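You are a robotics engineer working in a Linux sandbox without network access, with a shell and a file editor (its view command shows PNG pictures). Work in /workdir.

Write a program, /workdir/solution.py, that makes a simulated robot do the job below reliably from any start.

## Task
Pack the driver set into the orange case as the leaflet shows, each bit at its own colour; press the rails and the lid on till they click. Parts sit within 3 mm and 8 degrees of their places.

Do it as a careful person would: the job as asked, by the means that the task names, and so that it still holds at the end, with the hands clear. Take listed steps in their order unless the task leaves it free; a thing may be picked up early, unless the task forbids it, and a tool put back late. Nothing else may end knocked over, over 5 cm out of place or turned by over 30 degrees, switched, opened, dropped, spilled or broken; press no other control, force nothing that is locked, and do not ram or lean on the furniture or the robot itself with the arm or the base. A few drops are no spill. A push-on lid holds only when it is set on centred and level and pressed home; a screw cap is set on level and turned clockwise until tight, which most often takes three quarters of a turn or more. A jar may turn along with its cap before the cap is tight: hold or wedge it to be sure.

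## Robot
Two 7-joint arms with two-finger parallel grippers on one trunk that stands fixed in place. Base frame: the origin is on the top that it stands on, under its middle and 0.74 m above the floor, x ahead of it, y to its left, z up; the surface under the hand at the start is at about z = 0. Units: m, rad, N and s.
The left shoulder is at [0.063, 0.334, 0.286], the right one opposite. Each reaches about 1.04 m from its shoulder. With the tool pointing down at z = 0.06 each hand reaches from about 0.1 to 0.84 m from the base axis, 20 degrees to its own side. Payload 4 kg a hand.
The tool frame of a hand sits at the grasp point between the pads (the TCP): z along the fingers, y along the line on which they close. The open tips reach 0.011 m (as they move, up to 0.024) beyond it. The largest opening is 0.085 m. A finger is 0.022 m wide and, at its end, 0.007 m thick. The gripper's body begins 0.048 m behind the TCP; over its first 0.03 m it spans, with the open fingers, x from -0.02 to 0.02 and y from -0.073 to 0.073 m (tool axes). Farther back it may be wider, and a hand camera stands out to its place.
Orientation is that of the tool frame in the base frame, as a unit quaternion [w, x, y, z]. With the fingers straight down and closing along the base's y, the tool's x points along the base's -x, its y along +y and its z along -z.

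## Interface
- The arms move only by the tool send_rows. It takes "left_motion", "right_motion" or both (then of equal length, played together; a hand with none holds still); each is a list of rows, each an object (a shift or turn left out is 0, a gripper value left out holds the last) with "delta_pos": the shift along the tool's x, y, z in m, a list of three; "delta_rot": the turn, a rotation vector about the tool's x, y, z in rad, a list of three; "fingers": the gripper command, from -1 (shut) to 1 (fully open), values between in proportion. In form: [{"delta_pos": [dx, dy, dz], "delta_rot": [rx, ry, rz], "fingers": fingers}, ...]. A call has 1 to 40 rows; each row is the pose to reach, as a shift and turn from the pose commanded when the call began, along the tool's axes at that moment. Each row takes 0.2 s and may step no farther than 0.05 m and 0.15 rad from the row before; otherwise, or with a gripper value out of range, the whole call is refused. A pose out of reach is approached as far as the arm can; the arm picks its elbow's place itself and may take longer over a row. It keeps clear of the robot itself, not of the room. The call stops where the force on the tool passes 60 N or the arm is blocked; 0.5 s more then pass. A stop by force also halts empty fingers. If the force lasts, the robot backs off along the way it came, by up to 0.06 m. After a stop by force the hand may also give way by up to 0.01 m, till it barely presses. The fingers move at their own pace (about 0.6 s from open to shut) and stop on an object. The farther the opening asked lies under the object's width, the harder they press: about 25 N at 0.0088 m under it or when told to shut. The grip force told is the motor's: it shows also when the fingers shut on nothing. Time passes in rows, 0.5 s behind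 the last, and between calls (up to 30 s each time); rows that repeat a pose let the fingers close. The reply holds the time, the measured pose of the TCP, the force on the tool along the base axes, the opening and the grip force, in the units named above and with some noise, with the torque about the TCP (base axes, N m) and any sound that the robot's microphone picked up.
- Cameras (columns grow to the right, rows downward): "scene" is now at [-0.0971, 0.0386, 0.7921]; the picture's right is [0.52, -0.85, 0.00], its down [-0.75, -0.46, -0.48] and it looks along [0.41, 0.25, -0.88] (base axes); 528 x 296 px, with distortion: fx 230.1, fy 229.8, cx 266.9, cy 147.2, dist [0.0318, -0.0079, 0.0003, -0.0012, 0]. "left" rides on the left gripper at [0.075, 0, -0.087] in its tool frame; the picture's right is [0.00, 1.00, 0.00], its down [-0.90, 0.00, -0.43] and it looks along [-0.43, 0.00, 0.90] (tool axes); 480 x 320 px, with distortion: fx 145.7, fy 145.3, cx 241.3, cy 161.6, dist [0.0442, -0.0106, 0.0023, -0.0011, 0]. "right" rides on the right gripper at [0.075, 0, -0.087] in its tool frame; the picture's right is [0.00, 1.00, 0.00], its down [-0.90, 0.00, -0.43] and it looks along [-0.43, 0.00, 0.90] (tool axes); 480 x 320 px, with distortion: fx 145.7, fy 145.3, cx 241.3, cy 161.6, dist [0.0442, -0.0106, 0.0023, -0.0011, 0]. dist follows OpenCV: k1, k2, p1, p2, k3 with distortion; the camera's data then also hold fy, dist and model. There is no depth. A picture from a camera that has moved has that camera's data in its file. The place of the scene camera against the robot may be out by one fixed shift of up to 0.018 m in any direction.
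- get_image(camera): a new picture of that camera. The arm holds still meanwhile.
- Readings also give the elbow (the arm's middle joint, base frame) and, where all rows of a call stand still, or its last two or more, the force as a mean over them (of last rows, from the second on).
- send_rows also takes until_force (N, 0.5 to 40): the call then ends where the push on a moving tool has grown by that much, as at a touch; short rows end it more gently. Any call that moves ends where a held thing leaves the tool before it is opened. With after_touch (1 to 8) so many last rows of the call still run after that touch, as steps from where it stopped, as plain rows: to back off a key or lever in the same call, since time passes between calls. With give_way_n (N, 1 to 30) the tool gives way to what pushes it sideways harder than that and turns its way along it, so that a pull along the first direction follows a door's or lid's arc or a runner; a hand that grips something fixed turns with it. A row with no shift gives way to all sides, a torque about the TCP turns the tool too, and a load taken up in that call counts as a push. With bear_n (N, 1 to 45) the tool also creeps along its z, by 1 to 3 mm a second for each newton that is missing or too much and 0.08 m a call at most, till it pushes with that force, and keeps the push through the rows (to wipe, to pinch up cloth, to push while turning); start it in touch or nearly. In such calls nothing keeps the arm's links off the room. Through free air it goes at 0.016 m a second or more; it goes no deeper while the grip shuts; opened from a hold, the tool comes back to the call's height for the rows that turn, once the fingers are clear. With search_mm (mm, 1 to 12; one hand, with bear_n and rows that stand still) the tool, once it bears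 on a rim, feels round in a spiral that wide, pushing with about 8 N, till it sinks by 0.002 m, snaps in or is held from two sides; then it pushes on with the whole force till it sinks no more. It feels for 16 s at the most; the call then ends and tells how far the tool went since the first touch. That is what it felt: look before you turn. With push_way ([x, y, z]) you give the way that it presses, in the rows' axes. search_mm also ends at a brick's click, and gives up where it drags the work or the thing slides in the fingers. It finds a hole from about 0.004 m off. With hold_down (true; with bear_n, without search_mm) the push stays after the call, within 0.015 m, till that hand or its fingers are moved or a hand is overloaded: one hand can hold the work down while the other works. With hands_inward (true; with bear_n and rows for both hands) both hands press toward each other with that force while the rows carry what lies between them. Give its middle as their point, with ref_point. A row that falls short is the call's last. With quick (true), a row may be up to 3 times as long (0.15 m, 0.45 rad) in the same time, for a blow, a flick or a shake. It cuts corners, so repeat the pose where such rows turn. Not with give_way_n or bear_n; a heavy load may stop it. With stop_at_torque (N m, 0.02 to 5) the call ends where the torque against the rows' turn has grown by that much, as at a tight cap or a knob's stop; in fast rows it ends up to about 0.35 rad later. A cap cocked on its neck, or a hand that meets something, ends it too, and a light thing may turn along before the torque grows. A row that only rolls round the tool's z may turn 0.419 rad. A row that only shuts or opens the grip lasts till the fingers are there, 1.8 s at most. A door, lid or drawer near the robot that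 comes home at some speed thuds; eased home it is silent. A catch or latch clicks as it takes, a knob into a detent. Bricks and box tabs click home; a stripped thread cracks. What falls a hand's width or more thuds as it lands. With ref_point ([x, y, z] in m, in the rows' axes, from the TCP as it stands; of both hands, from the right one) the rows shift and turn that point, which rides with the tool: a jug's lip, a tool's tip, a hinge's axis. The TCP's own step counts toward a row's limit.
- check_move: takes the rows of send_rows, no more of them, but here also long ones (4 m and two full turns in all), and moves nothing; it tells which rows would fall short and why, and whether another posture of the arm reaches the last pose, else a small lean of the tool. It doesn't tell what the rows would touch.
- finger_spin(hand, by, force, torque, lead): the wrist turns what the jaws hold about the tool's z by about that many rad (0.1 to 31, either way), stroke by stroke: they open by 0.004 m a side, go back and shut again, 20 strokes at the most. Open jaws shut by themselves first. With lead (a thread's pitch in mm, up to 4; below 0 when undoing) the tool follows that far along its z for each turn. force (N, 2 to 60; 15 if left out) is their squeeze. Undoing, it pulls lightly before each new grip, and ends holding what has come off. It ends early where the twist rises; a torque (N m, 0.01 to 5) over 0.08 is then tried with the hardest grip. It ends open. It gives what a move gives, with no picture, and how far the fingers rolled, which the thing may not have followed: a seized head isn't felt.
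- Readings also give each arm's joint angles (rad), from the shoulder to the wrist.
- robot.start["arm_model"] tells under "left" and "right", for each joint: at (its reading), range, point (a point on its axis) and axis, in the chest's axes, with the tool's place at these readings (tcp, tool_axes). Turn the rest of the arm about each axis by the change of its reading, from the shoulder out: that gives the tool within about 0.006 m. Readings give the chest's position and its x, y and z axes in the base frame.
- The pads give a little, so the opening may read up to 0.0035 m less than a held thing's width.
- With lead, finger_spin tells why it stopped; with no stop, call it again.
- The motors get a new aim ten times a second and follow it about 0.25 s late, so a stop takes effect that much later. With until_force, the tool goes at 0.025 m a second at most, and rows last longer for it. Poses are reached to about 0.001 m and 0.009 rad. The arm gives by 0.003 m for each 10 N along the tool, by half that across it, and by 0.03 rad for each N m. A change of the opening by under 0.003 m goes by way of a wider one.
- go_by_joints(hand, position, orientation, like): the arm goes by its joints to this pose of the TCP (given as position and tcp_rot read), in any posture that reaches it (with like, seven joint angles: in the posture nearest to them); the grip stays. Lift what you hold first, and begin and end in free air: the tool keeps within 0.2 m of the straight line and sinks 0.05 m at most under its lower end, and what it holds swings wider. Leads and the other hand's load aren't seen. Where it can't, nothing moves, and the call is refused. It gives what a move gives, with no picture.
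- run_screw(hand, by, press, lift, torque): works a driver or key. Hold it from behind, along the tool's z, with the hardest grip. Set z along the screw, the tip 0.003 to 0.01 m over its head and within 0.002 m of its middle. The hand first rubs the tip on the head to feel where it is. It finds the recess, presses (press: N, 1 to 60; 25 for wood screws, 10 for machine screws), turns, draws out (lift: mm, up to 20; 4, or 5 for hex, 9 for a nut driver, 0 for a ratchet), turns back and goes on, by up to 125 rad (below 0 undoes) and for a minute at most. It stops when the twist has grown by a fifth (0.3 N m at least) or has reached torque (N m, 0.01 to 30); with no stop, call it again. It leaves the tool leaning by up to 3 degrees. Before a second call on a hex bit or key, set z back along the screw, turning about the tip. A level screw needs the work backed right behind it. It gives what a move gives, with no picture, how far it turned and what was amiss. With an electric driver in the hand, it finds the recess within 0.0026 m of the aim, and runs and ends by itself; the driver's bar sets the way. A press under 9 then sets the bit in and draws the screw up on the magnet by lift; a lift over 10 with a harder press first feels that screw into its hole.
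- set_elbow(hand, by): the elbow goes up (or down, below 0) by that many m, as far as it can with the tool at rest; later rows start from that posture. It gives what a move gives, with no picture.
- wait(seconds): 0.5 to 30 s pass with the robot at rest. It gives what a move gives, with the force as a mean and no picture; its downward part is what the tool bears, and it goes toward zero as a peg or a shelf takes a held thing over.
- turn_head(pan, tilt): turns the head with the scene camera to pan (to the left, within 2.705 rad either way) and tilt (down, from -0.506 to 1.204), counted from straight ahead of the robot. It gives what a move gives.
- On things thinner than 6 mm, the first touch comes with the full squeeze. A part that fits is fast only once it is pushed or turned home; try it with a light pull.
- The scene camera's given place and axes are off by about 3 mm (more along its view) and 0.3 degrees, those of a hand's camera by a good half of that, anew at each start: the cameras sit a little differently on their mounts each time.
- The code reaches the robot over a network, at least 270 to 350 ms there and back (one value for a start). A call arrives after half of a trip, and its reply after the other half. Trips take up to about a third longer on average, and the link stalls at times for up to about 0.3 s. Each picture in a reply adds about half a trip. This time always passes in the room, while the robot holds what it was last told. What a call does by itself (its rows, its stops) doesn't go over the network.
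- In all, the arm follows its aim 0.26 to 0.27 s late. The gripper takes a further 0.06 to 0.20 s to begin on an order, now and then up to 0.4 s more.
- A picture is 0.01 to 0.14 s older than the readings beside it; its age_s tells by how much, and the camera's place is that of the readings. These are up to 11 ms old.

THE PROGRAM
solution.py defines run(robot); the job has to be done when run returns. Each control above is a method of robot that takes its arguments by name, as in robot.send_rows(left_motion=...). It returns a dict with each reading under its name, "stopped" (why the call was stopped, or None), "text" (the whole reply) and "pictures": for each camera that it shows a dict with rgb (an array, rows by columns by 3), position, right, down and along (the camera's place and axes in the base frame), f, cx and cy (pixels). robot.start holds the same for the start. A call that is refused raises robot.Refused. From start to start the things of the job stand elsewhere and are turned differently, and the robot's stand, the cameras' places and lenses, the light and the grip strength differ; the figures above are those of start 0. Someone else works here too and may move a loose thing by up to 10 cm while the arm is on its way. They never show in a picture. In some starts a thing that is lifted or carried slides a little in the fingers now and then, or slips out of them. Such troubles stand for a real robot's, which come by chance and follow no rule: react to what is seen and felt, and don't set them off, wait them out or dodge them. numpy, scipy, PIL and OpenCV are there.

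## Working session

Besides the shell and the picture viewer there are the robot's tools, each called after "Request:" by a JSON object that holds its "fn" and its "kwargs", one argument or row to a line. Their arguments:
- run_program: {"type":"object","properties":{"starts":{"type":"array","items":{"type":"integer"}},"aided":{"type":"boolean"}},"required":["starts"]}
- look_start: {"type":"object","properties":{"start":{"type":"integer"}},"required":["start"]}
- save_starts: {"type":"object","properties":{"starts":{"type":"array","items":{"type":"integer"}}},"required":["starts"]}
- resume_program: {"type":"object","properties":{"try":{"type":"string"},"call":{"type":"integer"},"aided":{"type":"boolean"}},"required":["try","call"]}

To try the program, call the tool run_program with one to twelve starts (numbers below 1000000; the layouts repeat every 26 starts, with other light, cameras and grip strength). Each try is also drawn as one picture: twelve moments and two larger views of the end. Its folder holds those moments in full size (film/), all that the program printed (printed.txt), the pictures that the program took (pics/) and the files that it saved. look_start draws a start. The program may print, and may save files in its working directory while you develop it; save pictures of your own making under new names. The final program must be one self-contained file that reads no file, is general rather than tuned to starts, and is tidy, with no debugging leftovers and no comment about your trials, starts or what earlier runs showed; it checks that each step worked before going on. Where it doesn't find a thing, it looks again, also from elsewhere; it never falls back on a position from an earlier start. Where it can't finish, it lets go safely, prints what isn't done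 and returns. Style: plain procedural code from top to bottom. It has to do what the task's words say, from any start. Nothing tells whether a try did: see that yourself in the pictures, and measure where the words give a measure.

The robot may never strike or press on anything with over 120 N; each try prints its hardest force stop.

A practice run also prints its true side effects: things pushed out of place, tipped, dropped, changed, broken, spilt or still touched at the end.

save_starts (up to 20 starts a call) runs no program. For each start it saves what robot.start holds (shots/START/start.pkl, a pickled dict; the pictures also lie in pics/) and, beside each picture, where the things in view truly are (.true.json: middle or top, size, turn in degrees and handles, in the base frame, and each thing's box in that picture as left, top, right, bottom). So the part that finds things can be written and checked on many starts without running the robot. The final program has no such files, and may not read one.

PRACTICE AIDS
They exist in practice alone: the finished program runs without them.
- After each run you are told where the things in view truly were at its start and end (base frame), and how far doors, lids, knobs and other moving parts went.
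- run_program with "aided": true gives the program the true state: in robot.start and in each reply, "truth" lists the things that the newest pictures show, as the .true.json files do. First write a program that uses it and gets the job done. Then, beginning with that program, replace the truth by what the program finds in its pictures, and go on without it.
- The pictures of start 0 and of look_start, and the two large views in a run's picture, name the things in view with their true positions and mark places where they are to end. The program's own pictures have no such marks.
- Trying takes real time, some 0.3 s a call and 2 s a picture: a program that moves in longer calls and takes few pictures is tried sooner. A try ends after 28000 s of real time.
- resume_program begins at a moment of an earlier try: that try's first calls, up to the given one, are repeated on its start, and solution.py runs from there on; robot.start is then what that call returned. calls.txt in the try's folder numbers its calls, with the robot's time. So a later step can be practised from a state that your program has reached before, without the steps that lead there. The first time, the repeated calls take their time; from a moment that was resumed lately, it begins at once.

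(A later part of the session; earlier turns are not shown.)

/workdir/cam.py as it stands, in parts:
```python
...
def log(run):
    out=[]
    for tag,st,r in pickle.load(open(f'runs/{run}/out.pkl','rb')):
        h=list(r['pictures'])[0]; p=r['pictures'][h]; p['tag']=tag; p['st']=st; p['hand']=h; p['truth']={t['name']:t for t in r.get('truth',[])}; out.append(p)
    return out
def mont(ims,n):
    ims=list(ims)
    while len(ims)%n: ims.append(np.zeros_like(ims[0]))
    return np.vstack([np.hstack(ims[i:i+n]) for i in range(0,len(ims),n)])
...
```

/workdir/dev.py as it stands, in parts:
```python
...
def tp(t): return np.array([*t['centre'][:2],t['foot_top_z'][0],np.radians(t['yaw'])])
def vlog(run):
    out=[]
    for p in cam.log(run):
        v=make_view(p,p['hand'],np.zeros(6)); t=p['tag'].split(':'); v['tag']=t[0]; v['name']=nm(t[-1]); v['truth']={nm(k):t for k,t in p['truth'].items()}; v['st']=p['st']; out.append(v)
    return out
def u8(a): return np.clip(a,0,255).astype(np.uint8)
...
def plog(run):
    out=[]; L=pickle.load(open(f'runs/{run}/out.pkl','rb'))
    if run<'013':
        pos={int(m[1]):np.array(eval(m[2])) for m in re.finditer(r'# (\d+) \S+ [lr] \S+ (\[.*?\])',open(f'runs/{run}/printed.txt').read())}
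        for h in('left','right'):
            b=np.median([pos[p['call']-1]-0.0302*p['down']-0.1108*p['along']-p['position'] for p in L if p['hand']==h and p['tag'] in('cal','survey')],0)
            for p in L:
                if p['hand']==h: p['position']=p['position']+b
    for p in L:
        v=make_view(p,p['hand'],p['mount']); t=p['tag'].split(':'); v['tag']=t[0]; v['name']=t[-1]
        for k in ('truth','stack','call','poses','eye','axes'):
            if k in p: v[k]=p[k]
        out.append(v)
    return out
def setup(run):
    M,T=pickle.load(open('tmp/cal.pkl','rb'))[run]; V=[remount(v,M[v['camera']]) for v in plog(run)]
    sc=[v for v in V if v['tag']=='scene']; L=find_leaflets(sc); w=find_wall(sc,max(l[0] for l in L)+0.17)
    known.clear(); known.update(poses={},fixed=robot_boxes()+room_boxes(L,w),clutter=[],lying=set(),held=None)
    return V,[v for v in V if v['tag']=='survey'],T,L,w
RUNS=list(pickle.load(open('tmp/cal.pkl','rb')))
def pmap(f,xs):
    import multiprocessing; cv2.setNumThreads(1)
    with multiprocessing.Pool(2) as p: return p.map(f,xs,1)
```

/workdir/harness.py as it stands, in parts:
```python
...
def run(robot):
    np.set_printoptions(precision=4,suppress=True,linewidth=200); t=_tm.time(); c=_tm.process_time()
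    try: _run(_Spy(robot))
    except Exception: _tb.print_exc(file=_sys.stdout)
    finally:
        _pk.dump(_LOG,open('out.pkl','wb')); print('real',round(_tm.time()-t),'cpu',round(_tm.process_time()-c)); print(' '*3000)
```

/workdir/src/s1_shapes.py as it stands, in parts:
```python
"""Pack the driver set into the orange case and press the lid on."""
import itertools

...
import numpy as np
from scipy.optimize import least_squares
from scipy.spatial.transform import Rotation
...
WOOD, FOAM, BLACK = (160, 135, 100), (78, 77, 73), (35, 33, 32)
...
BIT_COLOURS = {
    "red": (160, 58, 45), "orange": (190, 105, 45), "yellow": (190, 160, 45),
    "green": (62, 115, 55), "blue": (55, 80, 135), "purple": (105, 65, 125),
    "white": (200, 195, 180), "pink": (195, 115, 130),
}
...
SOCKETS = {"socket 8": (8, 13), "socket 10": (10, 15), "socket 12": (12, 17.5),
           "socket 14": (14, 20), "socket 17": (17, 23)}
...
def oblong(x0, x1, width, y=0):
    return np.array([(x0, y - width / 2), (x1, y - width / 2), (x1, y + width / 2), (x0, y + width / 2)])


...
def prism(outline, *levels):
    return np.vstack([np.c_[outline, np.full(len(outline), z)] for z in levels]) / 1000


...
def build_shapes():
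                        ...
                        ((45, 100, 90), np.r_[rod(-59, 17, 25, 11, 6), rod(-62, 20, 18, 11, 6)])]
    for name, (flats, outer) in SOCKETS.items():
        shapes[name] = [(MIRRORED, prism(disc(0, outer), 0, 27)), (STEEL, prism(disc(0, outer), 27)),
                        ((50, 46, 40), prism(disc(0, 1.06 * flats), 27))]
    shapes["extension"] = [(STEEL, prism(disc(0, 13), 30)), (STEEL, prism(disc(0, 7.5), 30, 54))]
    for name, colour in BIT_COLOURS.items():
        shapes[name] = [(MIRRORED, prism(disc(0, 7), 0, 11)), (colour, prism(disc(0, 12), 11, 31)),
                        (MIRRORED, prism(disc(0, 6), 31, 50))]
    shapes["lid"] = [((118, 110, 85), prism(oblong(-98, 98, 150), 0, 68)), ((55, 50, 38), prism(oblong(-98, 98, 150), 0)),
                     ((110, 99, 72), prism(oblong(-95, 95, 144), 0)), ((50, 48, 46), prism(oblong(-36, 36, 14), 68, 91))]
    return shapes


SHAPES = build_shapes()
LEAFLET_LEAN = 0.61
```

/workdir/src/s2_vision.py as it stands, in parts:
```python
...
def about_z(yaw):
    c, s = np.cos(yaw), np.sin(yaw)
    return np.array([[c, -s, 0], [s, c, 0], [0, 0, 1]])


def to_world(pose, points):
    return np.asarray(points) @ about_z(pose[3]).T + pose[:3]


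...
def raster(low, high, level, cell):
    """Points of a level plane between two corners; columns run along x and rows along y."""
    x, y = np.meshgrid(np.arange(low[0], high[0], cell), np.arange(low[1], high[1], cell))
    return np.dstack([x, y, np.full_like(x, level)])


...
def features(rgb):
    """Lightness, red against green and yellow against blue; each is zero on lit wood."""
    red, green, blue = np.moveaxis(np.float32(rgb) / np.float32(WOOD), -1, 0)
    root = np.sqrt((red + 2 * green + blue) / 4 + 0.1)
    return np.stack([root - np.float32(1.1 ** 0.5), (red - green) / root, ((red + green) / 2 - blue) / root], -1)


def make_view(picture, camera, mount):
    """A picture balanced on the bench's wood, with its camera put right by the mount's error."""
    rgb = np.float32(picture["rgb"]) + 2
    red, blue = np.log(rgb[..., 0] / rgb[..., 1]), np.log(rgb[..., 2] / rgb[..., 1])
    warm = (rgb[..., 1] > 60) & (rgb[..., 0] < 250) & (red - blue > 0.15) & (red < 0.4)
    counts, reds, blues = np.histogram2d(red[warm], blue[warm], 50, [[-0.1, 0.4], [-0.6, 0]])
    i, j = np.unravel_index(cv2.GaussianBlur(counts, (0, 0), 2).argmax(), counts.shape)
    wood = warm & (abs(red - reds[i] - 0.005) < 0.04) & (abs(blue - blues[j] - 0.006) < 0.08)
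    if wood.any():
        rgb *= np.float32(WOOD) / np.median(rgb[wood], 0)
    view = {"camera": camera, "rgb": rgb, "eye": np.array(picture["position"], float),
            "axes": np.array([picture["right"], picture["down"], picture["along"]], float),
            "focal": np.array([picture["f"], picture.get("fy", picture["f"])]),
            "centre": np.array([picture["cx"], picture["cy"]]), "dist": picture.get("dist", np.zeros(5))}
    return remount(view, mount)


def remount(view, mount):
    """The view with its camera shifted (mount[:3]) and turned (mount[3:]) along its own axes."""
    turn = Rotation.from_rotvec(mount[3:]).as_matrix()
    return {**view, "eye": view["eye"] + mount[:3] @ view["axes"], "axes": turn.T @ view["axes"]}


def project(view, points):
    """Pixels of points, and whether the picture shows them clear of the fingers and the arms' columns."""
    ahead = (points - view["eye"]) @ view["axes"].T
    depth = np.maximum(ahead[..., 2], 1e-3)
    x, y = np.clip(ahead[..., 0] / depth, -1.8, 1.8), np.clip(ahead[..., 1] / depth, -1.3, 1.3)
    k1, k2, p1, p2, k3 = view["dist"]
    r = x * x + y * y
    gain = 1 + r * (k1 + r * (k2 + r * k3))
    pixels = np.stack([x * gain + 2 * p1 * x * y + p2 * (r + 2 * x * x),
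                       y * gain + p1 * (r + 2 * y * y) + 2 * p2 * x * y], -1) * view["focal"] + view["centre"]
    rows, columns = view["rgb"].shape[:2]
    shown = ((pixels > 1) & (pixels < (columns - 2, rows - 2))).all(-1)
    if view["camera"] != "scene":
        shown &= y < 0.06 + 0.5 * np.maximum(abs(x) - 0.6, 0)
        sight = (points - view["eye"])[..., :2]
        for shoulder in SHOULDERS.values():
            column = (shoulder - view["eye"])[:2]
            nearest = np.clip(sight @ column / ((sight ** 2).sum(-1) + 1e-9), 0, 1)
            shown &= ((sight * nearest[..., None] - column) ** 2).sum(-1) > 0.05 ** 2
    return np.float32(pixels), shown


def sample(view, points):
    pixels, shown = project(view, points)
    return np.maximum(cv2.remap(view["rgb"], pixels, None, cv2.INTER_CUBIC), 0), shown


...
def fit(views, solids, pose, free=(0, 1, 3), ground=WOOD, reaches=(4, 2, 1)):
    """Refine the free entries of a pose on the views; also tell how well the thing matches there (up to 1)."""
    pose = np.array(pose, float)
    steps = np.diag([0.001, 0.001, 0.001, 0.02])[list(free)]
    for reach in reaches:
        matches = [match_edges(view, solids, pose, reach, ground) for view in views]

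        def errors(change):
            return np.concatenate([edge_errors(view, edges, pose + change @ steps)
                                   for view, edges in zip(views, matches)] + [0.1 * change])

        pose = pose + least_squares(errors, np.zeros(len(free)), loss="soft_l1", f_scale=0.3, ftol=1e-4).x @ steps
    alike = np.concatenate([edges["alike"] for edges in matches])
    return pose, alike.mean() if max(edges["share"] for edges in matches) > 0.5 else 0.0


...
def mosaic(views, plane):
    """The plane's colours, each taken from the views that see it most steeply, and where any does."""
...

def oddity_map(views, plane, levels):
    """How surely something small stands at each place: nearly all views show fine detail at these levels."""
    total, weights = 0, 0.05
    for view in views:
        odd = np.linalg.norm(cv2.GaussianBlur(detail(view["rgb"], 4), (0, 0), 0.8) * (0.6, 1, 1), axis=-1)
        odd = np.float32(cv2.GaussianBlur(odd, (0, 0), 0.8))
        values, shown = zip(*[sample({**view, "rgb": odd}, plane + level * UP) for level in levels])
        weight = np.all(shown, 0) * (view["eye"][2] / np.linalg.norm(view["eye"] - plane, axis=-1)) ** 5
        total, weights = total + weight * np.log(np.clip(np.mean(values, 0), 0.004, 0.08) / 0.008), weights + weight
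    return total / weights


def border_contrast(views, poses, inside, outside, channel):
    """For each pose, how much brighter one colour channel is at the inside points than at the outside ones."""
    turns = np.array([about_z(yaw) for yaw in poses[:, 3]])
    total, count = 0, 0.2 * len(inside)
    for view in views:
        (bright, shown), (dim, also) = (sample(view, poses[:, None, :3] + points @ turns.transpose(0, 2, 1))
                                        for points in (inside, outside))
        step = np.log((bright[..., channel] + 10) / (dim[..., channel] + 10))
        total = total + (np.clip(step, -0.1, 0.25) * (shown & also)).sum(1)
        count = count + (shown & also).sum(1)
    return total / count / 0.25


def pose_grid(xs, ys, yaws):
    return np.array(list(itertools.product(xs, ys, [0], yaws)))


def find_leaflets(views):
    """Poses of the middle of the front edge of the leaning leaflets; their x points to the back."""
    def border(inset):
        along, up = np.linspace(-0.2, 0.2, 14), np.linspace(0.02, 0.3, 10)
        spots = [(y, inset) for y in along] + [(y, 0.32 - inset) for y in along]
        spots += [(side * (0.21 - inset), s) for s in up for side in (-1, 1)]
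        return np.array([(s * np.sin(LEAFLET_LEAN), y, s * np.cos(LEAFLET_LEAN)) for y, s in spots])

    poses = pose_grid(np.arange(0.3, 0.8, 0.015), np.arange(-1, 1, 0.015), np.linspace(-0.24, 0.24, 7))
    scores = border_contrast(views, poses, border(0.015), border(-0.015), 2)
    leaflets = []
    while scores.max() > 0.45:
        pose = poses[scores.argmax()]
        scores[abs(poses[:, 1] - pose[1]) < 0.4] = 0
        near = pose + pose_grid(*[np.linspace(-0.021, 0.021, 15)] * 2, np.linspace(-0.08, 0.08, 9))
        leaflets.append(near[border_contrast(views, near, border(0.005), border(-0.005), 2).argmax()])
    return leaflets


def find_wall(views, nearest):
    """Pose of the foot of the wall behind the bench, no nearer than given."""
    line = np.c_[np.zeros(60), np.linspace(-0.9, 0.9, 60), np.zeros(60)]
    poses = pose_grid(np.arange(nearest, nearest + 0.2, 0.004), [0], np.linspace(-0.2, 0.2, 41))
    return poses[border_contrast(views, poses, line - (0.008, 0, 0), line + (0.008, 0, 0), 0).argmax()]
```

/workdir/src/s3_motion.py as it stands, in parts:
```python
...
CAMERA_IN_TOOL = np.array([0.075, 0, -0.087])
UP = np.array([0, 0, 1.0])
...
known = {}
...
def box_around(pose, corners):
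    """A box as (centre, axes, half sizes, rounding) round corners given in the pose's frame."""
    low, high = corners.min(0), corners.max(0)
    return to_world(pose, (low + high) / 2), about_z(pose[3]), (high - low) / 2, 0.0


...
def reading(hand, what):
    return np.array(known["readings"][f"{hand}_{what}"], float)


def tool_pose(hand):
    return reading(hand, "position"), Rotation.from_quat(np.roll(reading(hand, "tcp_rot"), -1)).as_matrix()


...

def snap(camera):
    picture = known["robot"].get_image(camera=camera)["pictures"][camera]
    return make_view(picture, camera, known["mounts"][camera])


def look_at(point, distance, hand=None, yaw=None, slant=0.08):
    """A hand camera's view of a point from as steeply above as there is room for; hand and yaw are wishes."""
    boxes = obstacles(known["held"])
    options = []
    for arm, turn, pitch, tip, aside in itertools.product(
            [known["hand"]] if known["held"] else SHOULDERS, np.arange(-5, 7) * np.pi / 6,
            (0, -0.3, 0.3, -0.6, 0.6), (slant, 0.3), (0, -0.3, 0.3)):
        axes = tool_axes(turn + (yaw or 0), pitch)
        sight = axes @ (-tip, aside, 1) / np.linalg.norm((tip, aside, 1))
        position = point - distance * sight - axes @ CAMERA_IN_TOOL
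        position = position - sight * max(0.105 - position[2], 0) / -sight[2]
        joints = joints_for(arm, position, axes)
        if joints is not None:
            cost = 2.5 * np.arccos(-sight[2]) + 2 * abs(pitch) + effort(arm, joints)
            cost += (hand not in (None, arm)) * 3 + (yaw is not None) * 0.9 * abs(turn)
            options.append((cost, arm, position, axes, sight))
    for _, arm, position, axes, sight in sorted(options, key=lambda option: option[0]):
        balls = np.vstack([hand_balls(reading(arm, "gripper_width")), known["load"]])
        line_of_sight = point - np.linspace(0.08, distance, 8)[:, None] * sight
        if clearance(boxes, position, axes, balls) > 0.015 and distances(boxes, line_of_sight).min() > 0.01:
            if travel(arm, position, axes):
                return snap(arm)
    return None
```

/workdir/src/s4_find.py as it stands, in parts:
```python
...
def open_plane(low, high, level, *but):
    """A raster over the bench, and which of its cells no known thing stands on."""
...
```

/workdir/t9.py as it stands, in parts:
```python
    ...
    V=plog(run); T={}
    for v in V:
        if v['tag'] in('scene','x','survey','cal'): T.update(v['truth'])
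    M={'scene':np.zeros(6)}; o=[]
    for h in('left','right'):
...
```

View /workdir/tmp/a.png

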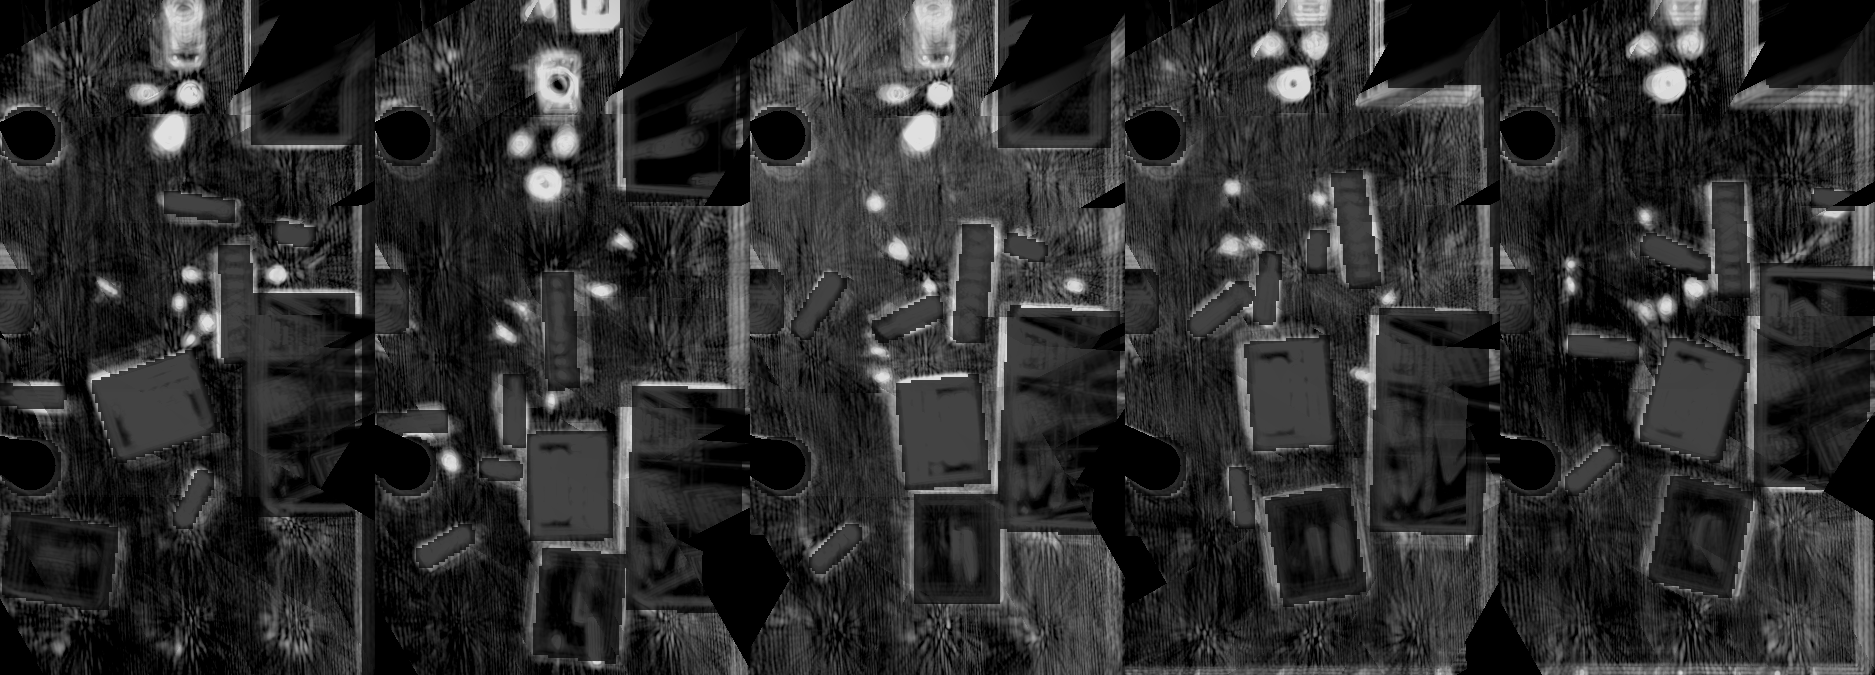

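```bash
cd /workdir && python3 - <<'E'
s=open('src/s2_vision.py').read()
a=s.index('def oddity_map'); b=s.index('def border_contrast')
s=s[:a]+'''def oddity_map(views, plane, levels):
    """How surely something small stands at each place: at these levels it differs from its surroundings in all views."""
    total, weights = 0, 0.15
    for view in views:
        rgb = np.uint8(np.clip(0.8 * cv2.GaussianBlur(view["rgb"], (0, 0), 0.8), 0, 255))
        odd = np.linalg.norm((features(rgb) - features(cv2.medianBlur(rgb, 19))) * (0.5, 1, 1), axis=-1)
        odd = np.float32(cv2.GaussianBlur(odd, (0, 0), 0.8))
        values, shown = zip(*[sample({**view, "rgb": odd}, plane + level * UP) for level in levels])
        weight = np.all(shown, 0) * (view["eye"][2] / np.linalg.norm(view["eye"] - plane, axis=-1)) ** 5
        total, weights = total + weight * np.log(np.mean(values, 0) / 0.01 + 0.3), weights + weight
    values = cv2.GaussianBlur(np.float32(total / weights), (0, 0), 1)
    ring = cv2.circle(np.zeros((21, 21), np.uint8), (10, 10), 10, 1)
    return values - percentile_filter(values, 85, footprint=ring) / 2


'''+s[b:]
open('src/s2_vision.py','w').write(s)
s=open('src/s1_shapes.py').read()
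s=s.replace("from scipy.optimize import least_squares","from scipy.ndimage import percentile_filter\nfrom scipy.optimize import least_squares, linear_sum_assignment")
s=s.replace('    shapes["lid"] =','    shapes["block"] = [(WOOD, prism(oblong(-108, 108, 44), 0, 18))]\n    shapes["lid"] =')
open('src/s1_shapes.py','w').write(s)
E
cat >> src/s4_find.py <<'E'


def find_block(views, colours):
    """Find the row of collars of these colours, and with it the block; each collar is told by its colour."""
    plane, free = open_plane(*BENCH, 0.03, "block", *colours)
    picture = mosaic(views, plane)[0]
    around = cv2.medianBlur(np.uint8(np.clip(picture, 0, 255)), 15)
    tints = (features(cv2.GaussianBlur(picture, (0, 0), 1.2)) - features(around)) * (0.5, 1, 1) * free[..., None]
    wanted = features([BIT_COLOURS[colour] for colour in colours]) * (0.5, 1, 1)
    wanted /= np.linalg.norm(wanted, axis=1, keepdims=True)
    fits = np.float32(tints @ wanted.T / np.sqrt((tints ** 2).sum(-1, keepdims=True) + 0.1 ** 2))
    padded = np.pad(np.maximum(fits, 0) ** 4, ((50, 50), (50, 50), (0, 0)))
    holes = np.c_[(np.arange(8) - 3.5) * 0.026, np.zeros(8), np.full(8, 0.008)]
    best = (0,)
    for yaw in np.arange(0, np.pi, 0.025):
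        shifts = np.int32(np.round(holes @ about_z(yaw).T / 0.002)) + 50
        layers = [padded[row:row + len(fits), column:column + fits.shape[1]] for column, row, _ in shifts]
        scores = functools.reduce(np.maximum, layers) @ np.full(len(colours), 1 / len(colours), np.float32)
        cell = np.unravel_index(scores.argmax(), scores.shape)
        if scores[cell] > best[0]:
            best = scores[cell], np.r_[plane[cell][:2], 0, yaw], np.array([layer[cell] for layer in layers])
    if best[0] < 0.4:
        return False
    _, block, table = best
    known["poses"]["block"] = block
    for hole, colour in zip(*linear_sum_assignment(table, maximize=True)):
        known["poses"][colours[colour]] = np.r_[to_world(block, holes[hole]), block[3]]
    return best[0],np.sort(table,0)[-2:]


def find_clutter(views):
    """Boxes round the larger things on the bench that are no part of the job."""
    plane, free = open_plane(*BENCH, 0)
    plane, free = plane[::2, ::2], cv2.erode(np.uint8(free), np.ones((11, 11)))[::2, ::2]
    heights = np.zeros(free.shape)
    for level in np.arange(0.01, 0.16, 0.01):
        votes, count = 0, 0.01
        for view in views:
            colours, shown = sample(view, plane + level * UP)
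            light, red, yellow = np.moveaxis(features(colours), -1, 0)
            shown &= np.linalg.norm((view["eye"] - plane)[..., :2], axis=-1) < 0.5
            votes, count = votes + (shown & ((light < -0.3) | (np.hypot(red, yellow) > 0.17))), count + shown
        heights[(votes / count > 0.7) & (count > 2) & (heights > level - 0.025)] = level
    solid = cv2.morphologyEx(np.uint8(heights > 0) * free, cv2.MORPH_OPEN, np.ones((3, 3)))
    number, labels = cv2.connectedComponents(solid)
    boxes = []
    for cells in (labels == label for label in range(1, number)):
        if cells.sum() > 70:
            boxes.append(box_around(np.zeros(4), np.r_[plane[cells], plane[cells] + heights[cells, None] * UP]))
    return boxes
E
sed -i 's/^import itertools/import functools\nimport itertools/; s/^LEAFLET_LEAN = 0.61/LEAFLET_LEAN = 0.61\nBENCH = np.array([(-0.02, -0.7), (0.76, 0.76)])  # corners of the part of the bench within reach/' src/s1_shapes.py
cat > t14.py <<'E'
from dev import *
def one(run):
    V,S,T,L,w=setup(run); out=run[9:]
    for n in('case','long rail','short rail','ratchet','driver','lid'): known['poses'][n]=tp(T[n])
    t=time.time(); r=find_block(S,list(BIT_COLOURS)); out+=' blk %.2f %.1f'%(r[0],1000*max(np.linalg.norm(known['poses'][c][:2]-T[c]['centre'][:2]) for c in BIT_COLOURS))
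    t1=time.time(); known['clutter']=find_clutter(S); t2=time.time()
    plane,free=open_plane(*BENCH,0); free=cv2.erode(np.uint8(free),np.ones((5,5)))
    m=oddity_map(S,plane,(0.008,0.028,0.05)); im=u8(50+m*100*(0.3+0.7*free)-50*(1-free)); m=m*free
    for k in range(12):
        c=np.unravel_index(m.argmax(),m.shape); who=[k for k,t in T.items() if np.linalg.norm(plane[c][:2]-t['centre'][:2])<0.009]
        out+=' %s:%d'%(who[0][-2:].strip() if who else 't' if plane[c][1]<min(l[1] for l in L)+0.24 else '?',m[c]*10); m[np.linalg.norm(plane-plane[c],axis=-1)<0.025]=0
    return out+' '+str([round(b[2][2]*200) for b in known['clutter']])+' %.0f %.0f %.0f'%(t1-t,t2-t1,time.time()-t2),im
R=pmap(one,RUNS); print('\n'.join(r[0] for r in R)); cv2.imwrite('tmp/a.png',mont([r[1] for r in R[2:7]],5))
E
time OMP_NUM_THREADS=1 python3 t14.py
```

```text
10 blk 0.84 3.4 8:20 12:19 10:19 14:19 17:15 on:14 ?:13 or:13 ?:13 ?:12 t:12 ?:12 [9, 12, 9, 4] 2 4 3
9 blk 0.79 3.2 t:18 8:17 ?:16 17:16 14:15 12:15 10:15 on:14 t:14 t:14 t:12 ?:12 [9, 10, 3, 9, 3] 2 4 3
26 blk 0.88 4.0 on:22 ?:19 14:18 or:16 10:16 17:16 ?:15 8:15 ?:14 ?:14 ?:14 t:12 [9, 12, 12, 9, 8] 2 4 3
27 blk 0.86 1.2 10:18 8:18 14:17 on:15 t:15 17:14 ?:13 t:13 t:12 t:12 12:12 ?:12 [12, 8, 4, 6] 2 4 3
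28 blk 0.86 1.3 on:18 14:18 10:18 8:17 17:16 ?:15 t:14 ?:14 le:14 12:13 t:13 ?:12 [12, 9, 14, 5] 2 4 3
29 blk 0.81 1.9 on:18 10:17 12:16 8:15 17:15 ?:15 14:15 t:14 le:14 t:14 ?:14 ?:14 [12, 8] 2 4 3
30 blk 0.83 2.1 on:21 ?:20 17:19 10:18 14:17 12:16 8:15 ?:15 ?:15 ?:15 t:14 ?:14 [] 2 5 3
33 blk 0.83 3.1 10:19 8:19 14:18 17:17 on:17 ?:15 12:15 ?:14 or:14 ?:13 t:12 t:12 [8, 11, 9] 2 4 3
34 blk 0.83 2.5 10:19 17:17 on:17 14:17 8:16 ?:15 ?:15 ?:15 t:15 ?:14 ?:14 12:13 [12, 9, 6] 2 4 3
38 blk 0.86 1.1 8:20 12:20 on:17 10:16 17:16 t:15 14:15 t:14 ?:13 ?:12 ?:12 ?:11 [12, 8] 2 4 3
40 blk 0.82 1.4 8:20 10:18 14:18 on:16 17:15 or:15 ?:15 ?:14 t:13 t:13 t:13 t:12 [8, 11, 9] 2 4 3
42 blk 0.85 0.9 on:20 ?:19 8:18 12:16 10:16 ?:16 17:15 ?:15 ?:15 or:15 14:14 ?:14 [9, 11, 9, 3] 2 4 3
45 blk 0.86 1.5 on:18 10:18 8:16 le:15 ?:15 ?:14 14:14 17:14 ?:13 t:13 t:13 ?:13 [11, 8, 14] 2 4 3
50 blk 0.83 2.1 10:18 14:17 ?:16 8:15 ?:15 t:15 t:15 ?:14 on:14 17:14 12:13 ?:13 [9, 12, 8, 7, 4, 7] 2 4 3
real	1m13.053s
user	2m19.078s
sys	0m4.407s
```

View /workdir/tmp/a.png

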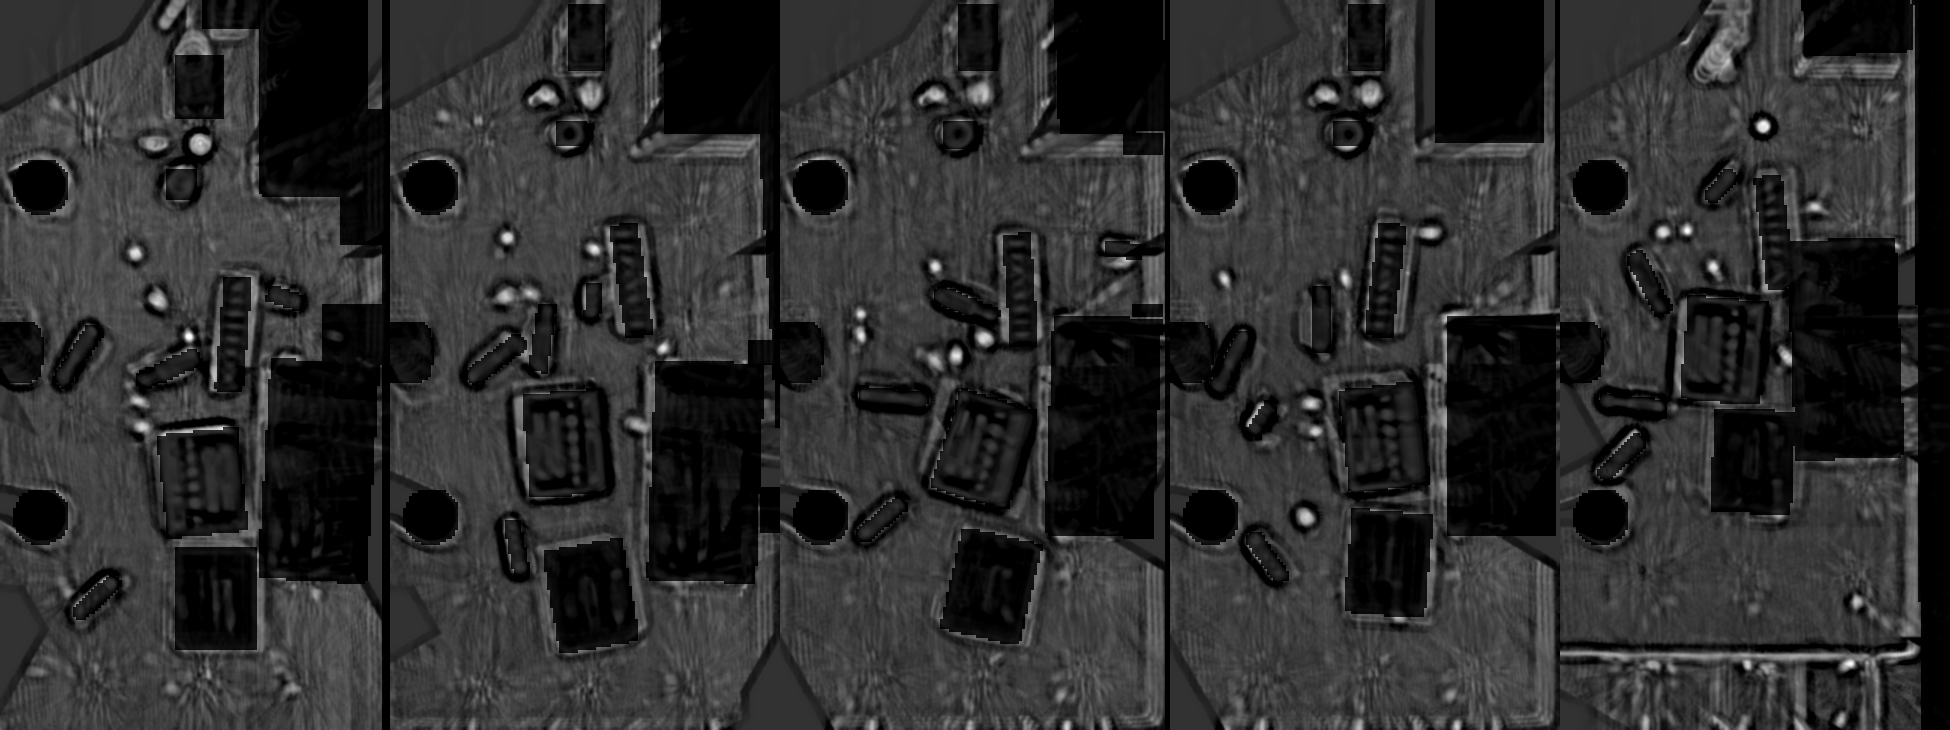

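```bash
cd /workdir && python3 - <<'E'
s=open('src/s2_vision.py').read()
a=s.index('    if view["camera"] != "scene":'); b=s.index('    return np.float32(pixels), shown')
s=s[:a]+'''    if "range" in view:
        shown &= depth < view["range"][np.int32((y + 1.31) * 50), np.int32((x + 1.81) * 50)]
'''+s[b:]
s=s.replace("and whether the picture shows them clear of the fingers and the arms' columns.","and whether the picture shows them.")
a=s.index('def find_leaflets'); b=s.index('def find_wall')
s=s[:a]+'''def leaflet_contrast(views, poses, width):
    """How well a leaning white sheet shows at each pose: the middle of its front edge, x pointing to its back."""
    def border(inset):
        along, up = np.linspace(-0.2, 0.2, 14), np.linspace(0.02, 0.3, 10)
        spots = [(y, inset) for y in along] + [(y, 0.32 - inset) for y in along]
        spots += [(side * (0.21 - inset), s) for s in up for side in (-1, 1)]
        return np.array([(s * np.sin(LEAFLET_LEAN), y, s * np.cos(LEAFLET_LEAN)) for y, s in spots])

    return border_contrast(views, poses, border(width), border(-width), 2)


def refine_leaflet(views, pose):
    near = pose + pose_grid(*[np.linspace(-0.03, 0.03, 21)] * 2, np.linspace(-0.08, 0.08, 11))
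    return near[leaflet_contrast(views, near, 0.005).argmax()]


def find_leaflets(views):
    poses = pose_grid(np.arange(0.3, 0.8, 0.015), np.arange(-1, 1, 0.015), np.linspace(-0.24, 0.24, 7))
    scores = leaflet_contrast(views, poses, 0.015)
    leaflets = []
    while scores.max() > 0.45:
        leaflets.append(refine_leaflet(views, poses[scores.argmax()]))
        scores[abs(poses[:, 1] - leaflets[-1][1]) < 0.4] = 0
    return leaflets


'''+s[b:]
s=s.replace('''return pose, alike.mean() if max(edges["share"] for edges in matches) > 0.5 else 0.0''','''return pose, alike.mean() if max(edges["share"] for edges in matches) > 0.2 else 0.0''')
open('src/s2_vision.py','w').write(s)

s=open('src/s3_motion.py').read()
a=s.index('def snap(camera)'); b=s.index('def look_at')
s=s[:a]+'''def clear_range(view, gap):
    """How deep a hand camera sees in each direction, past its fingers and up to the fixed things."""
    rays = raster((-1.8, -1.3), (1.81, 1.31), 1, 0.02)
    x, y = abs(rays[..., 0]), rays[..., 1]
    depth = np.where((y < 0.06 + 0.5 * np.maximum(x - 0.6, 0)) | ((y < 0.3) & (x < (gap / 2 - 0.003) / 0.135)), 9.0, 0)
    for centre, axes, half, rounding in known["fixed"]:
        start, way = (view["eye"] - centre) @ axes, rays @ view["axes"] @ axes + 1e-12
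        faces = [(side * np.add(half, 0.9 * rounding) - start) / way for side in (-1, 1)]
        enters, leaves = np.minimum(*faces).max(-1), np.maximum(*faces).min(-1)
        depth = np.where((0 < enters) & (enters < leaves), np.minimum(depth, enters + 0.025), depth)
    return depth


def snap(camera):
    """A new view. A hand camera's reported place is first brought in line with the hand's own readings."""
    picture = known["robot"].get_image(camera=camera)["pictures"][camera]
    view = make_view(picture, camera)
    if camera == "scene":
        return view
    position, axes = tool_pose(camera)
    known["biases"][camera].append(np.r_[position + axes @ CAMERA_IN_TOOL - view["eye"],
                                         Rotation.from_matrix(axes @ CAMERA_AXES.T @ view["axes"]).as_rotvec()])
    bias = np.median(known["biases"][camera], 0)
    view.update(eye=view["eye"] + bias[:3], axes=Rotation.from_rotvec(bias[3:]).apply(view["axes"]))
    view["range"] = clear_range(view, 0 if known["held"] else reading(camera, "gripper_width"))
    return remount(view, known["mounts"][camera])


'''+s[b:]
s=s.replace('UP = np','CAMERA_AXES = np.array([(0, 1, 0), (-0.9026, 0, -0.4305), (-0.4305, 0, 0.9026)])  # right, down, along\nUP = np')
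open('src/s3_motion.py','w').write(s)

s=open('src/s2_vision.py').read()
s=s.replace('''def make_view(picture, camera, mount):
    """A picture balanced on the bench's wood, with its camera put right by the mount's error."""''','''def make_view(picture, camera):
    """A picture with its camera's data, its colours balanced on the bench's wood."""''').replace('''    view = {"camera": camera''','''    return {"camera": camera''').replace('''    return remount(view, mount)\n''','')
open('src/s2_vision.py','w').write(s)

s=open('dev.py').read()
s=s.replace("make_view(p,p['hand'],np.zeros(6))","make_view(p,p['hand'])").replace("make_view(p,p['hand'],p['mount'])","make_view(p,p['hand'])").replace("'eye','axes'):","'eye','axes','range','lying'):")
s=s.replace("    return V,[v for v in V if v['tag']=='survey']","    for v in V:\n        if v['camera']!='scene': v['range']=clear_range(v,0.03)\n    return V,[v for v in V if v['tag']=='survey']").replace("lying=set(),","lying=set(),packed=[],")
open('dev.py','w').write(s)
E
cat > t15.py <<'E'
from dev import *
def one(run):
    V,S,T,L,w=setup(run); out=run[9:]
    tl=[t for v in V for k,t in v['truth'].items() if k=='leaflet']
    for l in L:
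        t=[tp(t) for t in tl if abs(t['centre'][1]-l[1])<0.1]
        if t: t=t[0]; t=np.r_[to_world(t,[0,-0.0965,0]),t[3]+np.pi/2]; out+=' %s>%s'%(((l-t)*1000).round()[[0,1,3]],((refine_leaflet(S,l)-t)*1000).round()[[0,1,3]])
    out+=' %s>%s'%(w[[0,3]]*1000,find_wall(S,max(l[0] for l in L)+0.17)[[0,3]]*1000)
    for v in V:
        n=v['name']
        if n in SOCKETS or n=='extension':
            p=tp(v['truth'].get(n,T[n])); sc={k:fit([v],SHAPES[k],p,(0,1))[1] for k in [*SOCKETS,'extension']}; s=sc.pop(n); out+=' %d/%d'%(100*s,100*max(sc.values()))
    return out
print('\n'.join(pmap(one,RUNS)))
E
export OMP_NUM_THREADS=1; python3 t15.py;  python3 t14.py
```

```text
10 [-38.   5.   0.]>[-56. -13. -80.] [-2. -1.  0.]>[ 4. -7.  0.] [728.   0.]>[736.   0.] 73/62 68/49 73/40 63/70 67/63 64/76
9 [-5.  9. 15.]>[ 7.  6. 15.] [-11.   7. -16.]>[  4.  -2. -16.] [755. -40.]>[739.   0.] 70/57 72/47 68/34 68/62 70/63 67/33
26 [-11.   2.   0.]>[  4.  -1. -16.] [-13.   3.  12.]>[ 8.  9. -4.] [748.   0.]>[740.   0.] 84/46 83/28 76/58 85/48 82/70 75/68
27 [ 13. -18. -16.]>[  4.  -6. -16.] [-12.  -5.  13.]>[ 3.  4. -3.] [747. -60.]>[739.   0.] 69/70 75/64 71/31 70/51 78/71 77/58
28 [ 19. -18. -32.]>[  4.  -9. -16.] [-5. -2. 16.]>[  4.   4. -16.] [753.   0.]>[737.   0.] 70/64 64/73 72/32 67/45 66/60 72/60
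29 [-1.  3. 17.]>[  2.   3. -31.] [762. -10.]>[738.   0.] 74/56 74/29 65/67 68/66 72/74 71/47
30 [-23.  -1. -32.]>[ 7. -1. 32.] [695. -10.]>[687.   0.] 70/47 76/66 67/35 72/58 78/55 75/59
33 [-27.   0.  16.]>[3. 3. 0.] [-26.  -4.   0.]>[ 1. -4.  0.] [732. -70.]>[740.   0.] 70/58 73/62 67/67 76/40 70/51 70/74
34 [-25.   2.  33.]>[ 2. -1.  1.] [734.   0.]>[738.   0.] 72/72 78/37 75/62 79/63 74/48 73/65
38 [-23.  -6.   0.]>[  1.  -6. -32.] [-34.  -4.   0.]>[-25.   2. -64.] [730.   0.]>[738.   0.] 79/49 72/40 73/58 76/34 75/72 79/64
40 [  7. -13. -16.]>[ 1. -4.  0.] [-20.  -8.  15.]>[  7.   7. -17.] [745. -80.]>[737.   0.] 84/49 81/49 77/85 77/38 81/49 75/71
42 [ 10. -16. -16.]>[ 4. -4.  0.] [-20.  -6. -32.]>[  7.   3. -16.] [744.   0.]>[740.   0.] 68/63 74/59 75/46 76/73 68/66 75/38
45 [  4. -21. -32.]>[  4.  -9. -16.] [-22. -10.  32.]>[  5.   2. -16.] [738.   0.]>[738.   0.] 73/63 78/42 71/76 73/62 70/48 76/59
50 [ 16. -22. -32.]>[ -2.  -4. -32.] [-19. -14.   3.]>[ 5.  1. 19.] [750.   0.]>[738.   0.] 75/57 71/77 77/35 74/62 76/57 70/51
10 blk 0.84 3.4 8:19 12:19 10:19 14:19 17:15 ?:14 or:14 on:14 ?:14 ?:13 ?:13 ?:12 [9, 12, 9, 4] 2 3 2
9 blk 0.79 3.2 t:18 8:17 12:16 17:16 14:15 10:15 on:15 t:14 t:14 ?:13 t:12 t:12 [9, 10, 9, 3] 1 2 1
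26 blk 0.88 4.0 on:22 ?:19 14:18 ?:17 or:16 10:16 17:16 ?:16 8:15 ?:14 t:12 t:11 [9, 12, 9, 6, 8] 1 3 2
27 blk 0.86 1.2 10:18 8:18 14:17 t:15 on:15 17:14 t:13 t:12 12:12 ?:12 ?:11 ?:11 [12, 9, 4] 1 2 2
28 blk 0.87 1.3 14:18 on:18 10:17 8:17 17:17 ?:15 ?:15 t:14 ?:14 le:14 12:13 ?:13 [12, 9, 14] 1 2 2
29 blk 0.81 1.9 on:18 10:17 12:16 8:16 17:15 ?:15 14:15 le:14 ?:14 t:14 ?:14 ?:14 [12, 9] 1 3 2
30 blk 0.83 2.1 on:21 17:19 10:17 14:17 12:15 8:15 ?:15 ?:15 ?:15 ?:15 ?:14 ?:13 [] 1 3 2
33 blk 0.83 3.1 10:19 8:19 14:18 17:17 on:17 ?:16 12:15 or:14 t:13 t:12 t:12 ?:12 [8, 11, 9] 1 2 1
34 blk 0.83 2.5 10:19 17:17 on:17 14:17 8:16 ?:15 ?:15 ?:15 t:15 ?:14 ?:14 12:14 [12, 9] 1 2 2
38 blk 0.86 1.1 8:20 12:20 on:17 10:16 17:16 t:15 14:15 t:14 ?:13 ?:12 ?:11 ?:11 [12, 8] 1 2 1
40 blk 0.82 1.4 8:20 10:18 14:18 on:16 or:15 17:15 t:15 ?:14 ?:14 t:13 t:13 t:12 [8, 11, 9] 1 2 2
42 blk 0.85 0.9 on:20 ?:19 8:18 12:16 10:16 ?:16 ?:16 or:15 17:15 ?:15 14:15 t:14 [9, 11, 9, 3] 1 2 1
45 blk 0.86 1.5 on:19 t:18 10:17 8:16 le:15 ?:15 ?:14 17:14 ?:14 14:13 t:13 t:13 [11, 8, 13] 1 3 2
50 blk 0.83 2.1 10:18 14:17 ?:15 8:15 on:15 or:15 12:14 ?:14 ?:13 t:13 ?:13 17:13 [9, 12, 8, 7, 4] 1 3 2
```

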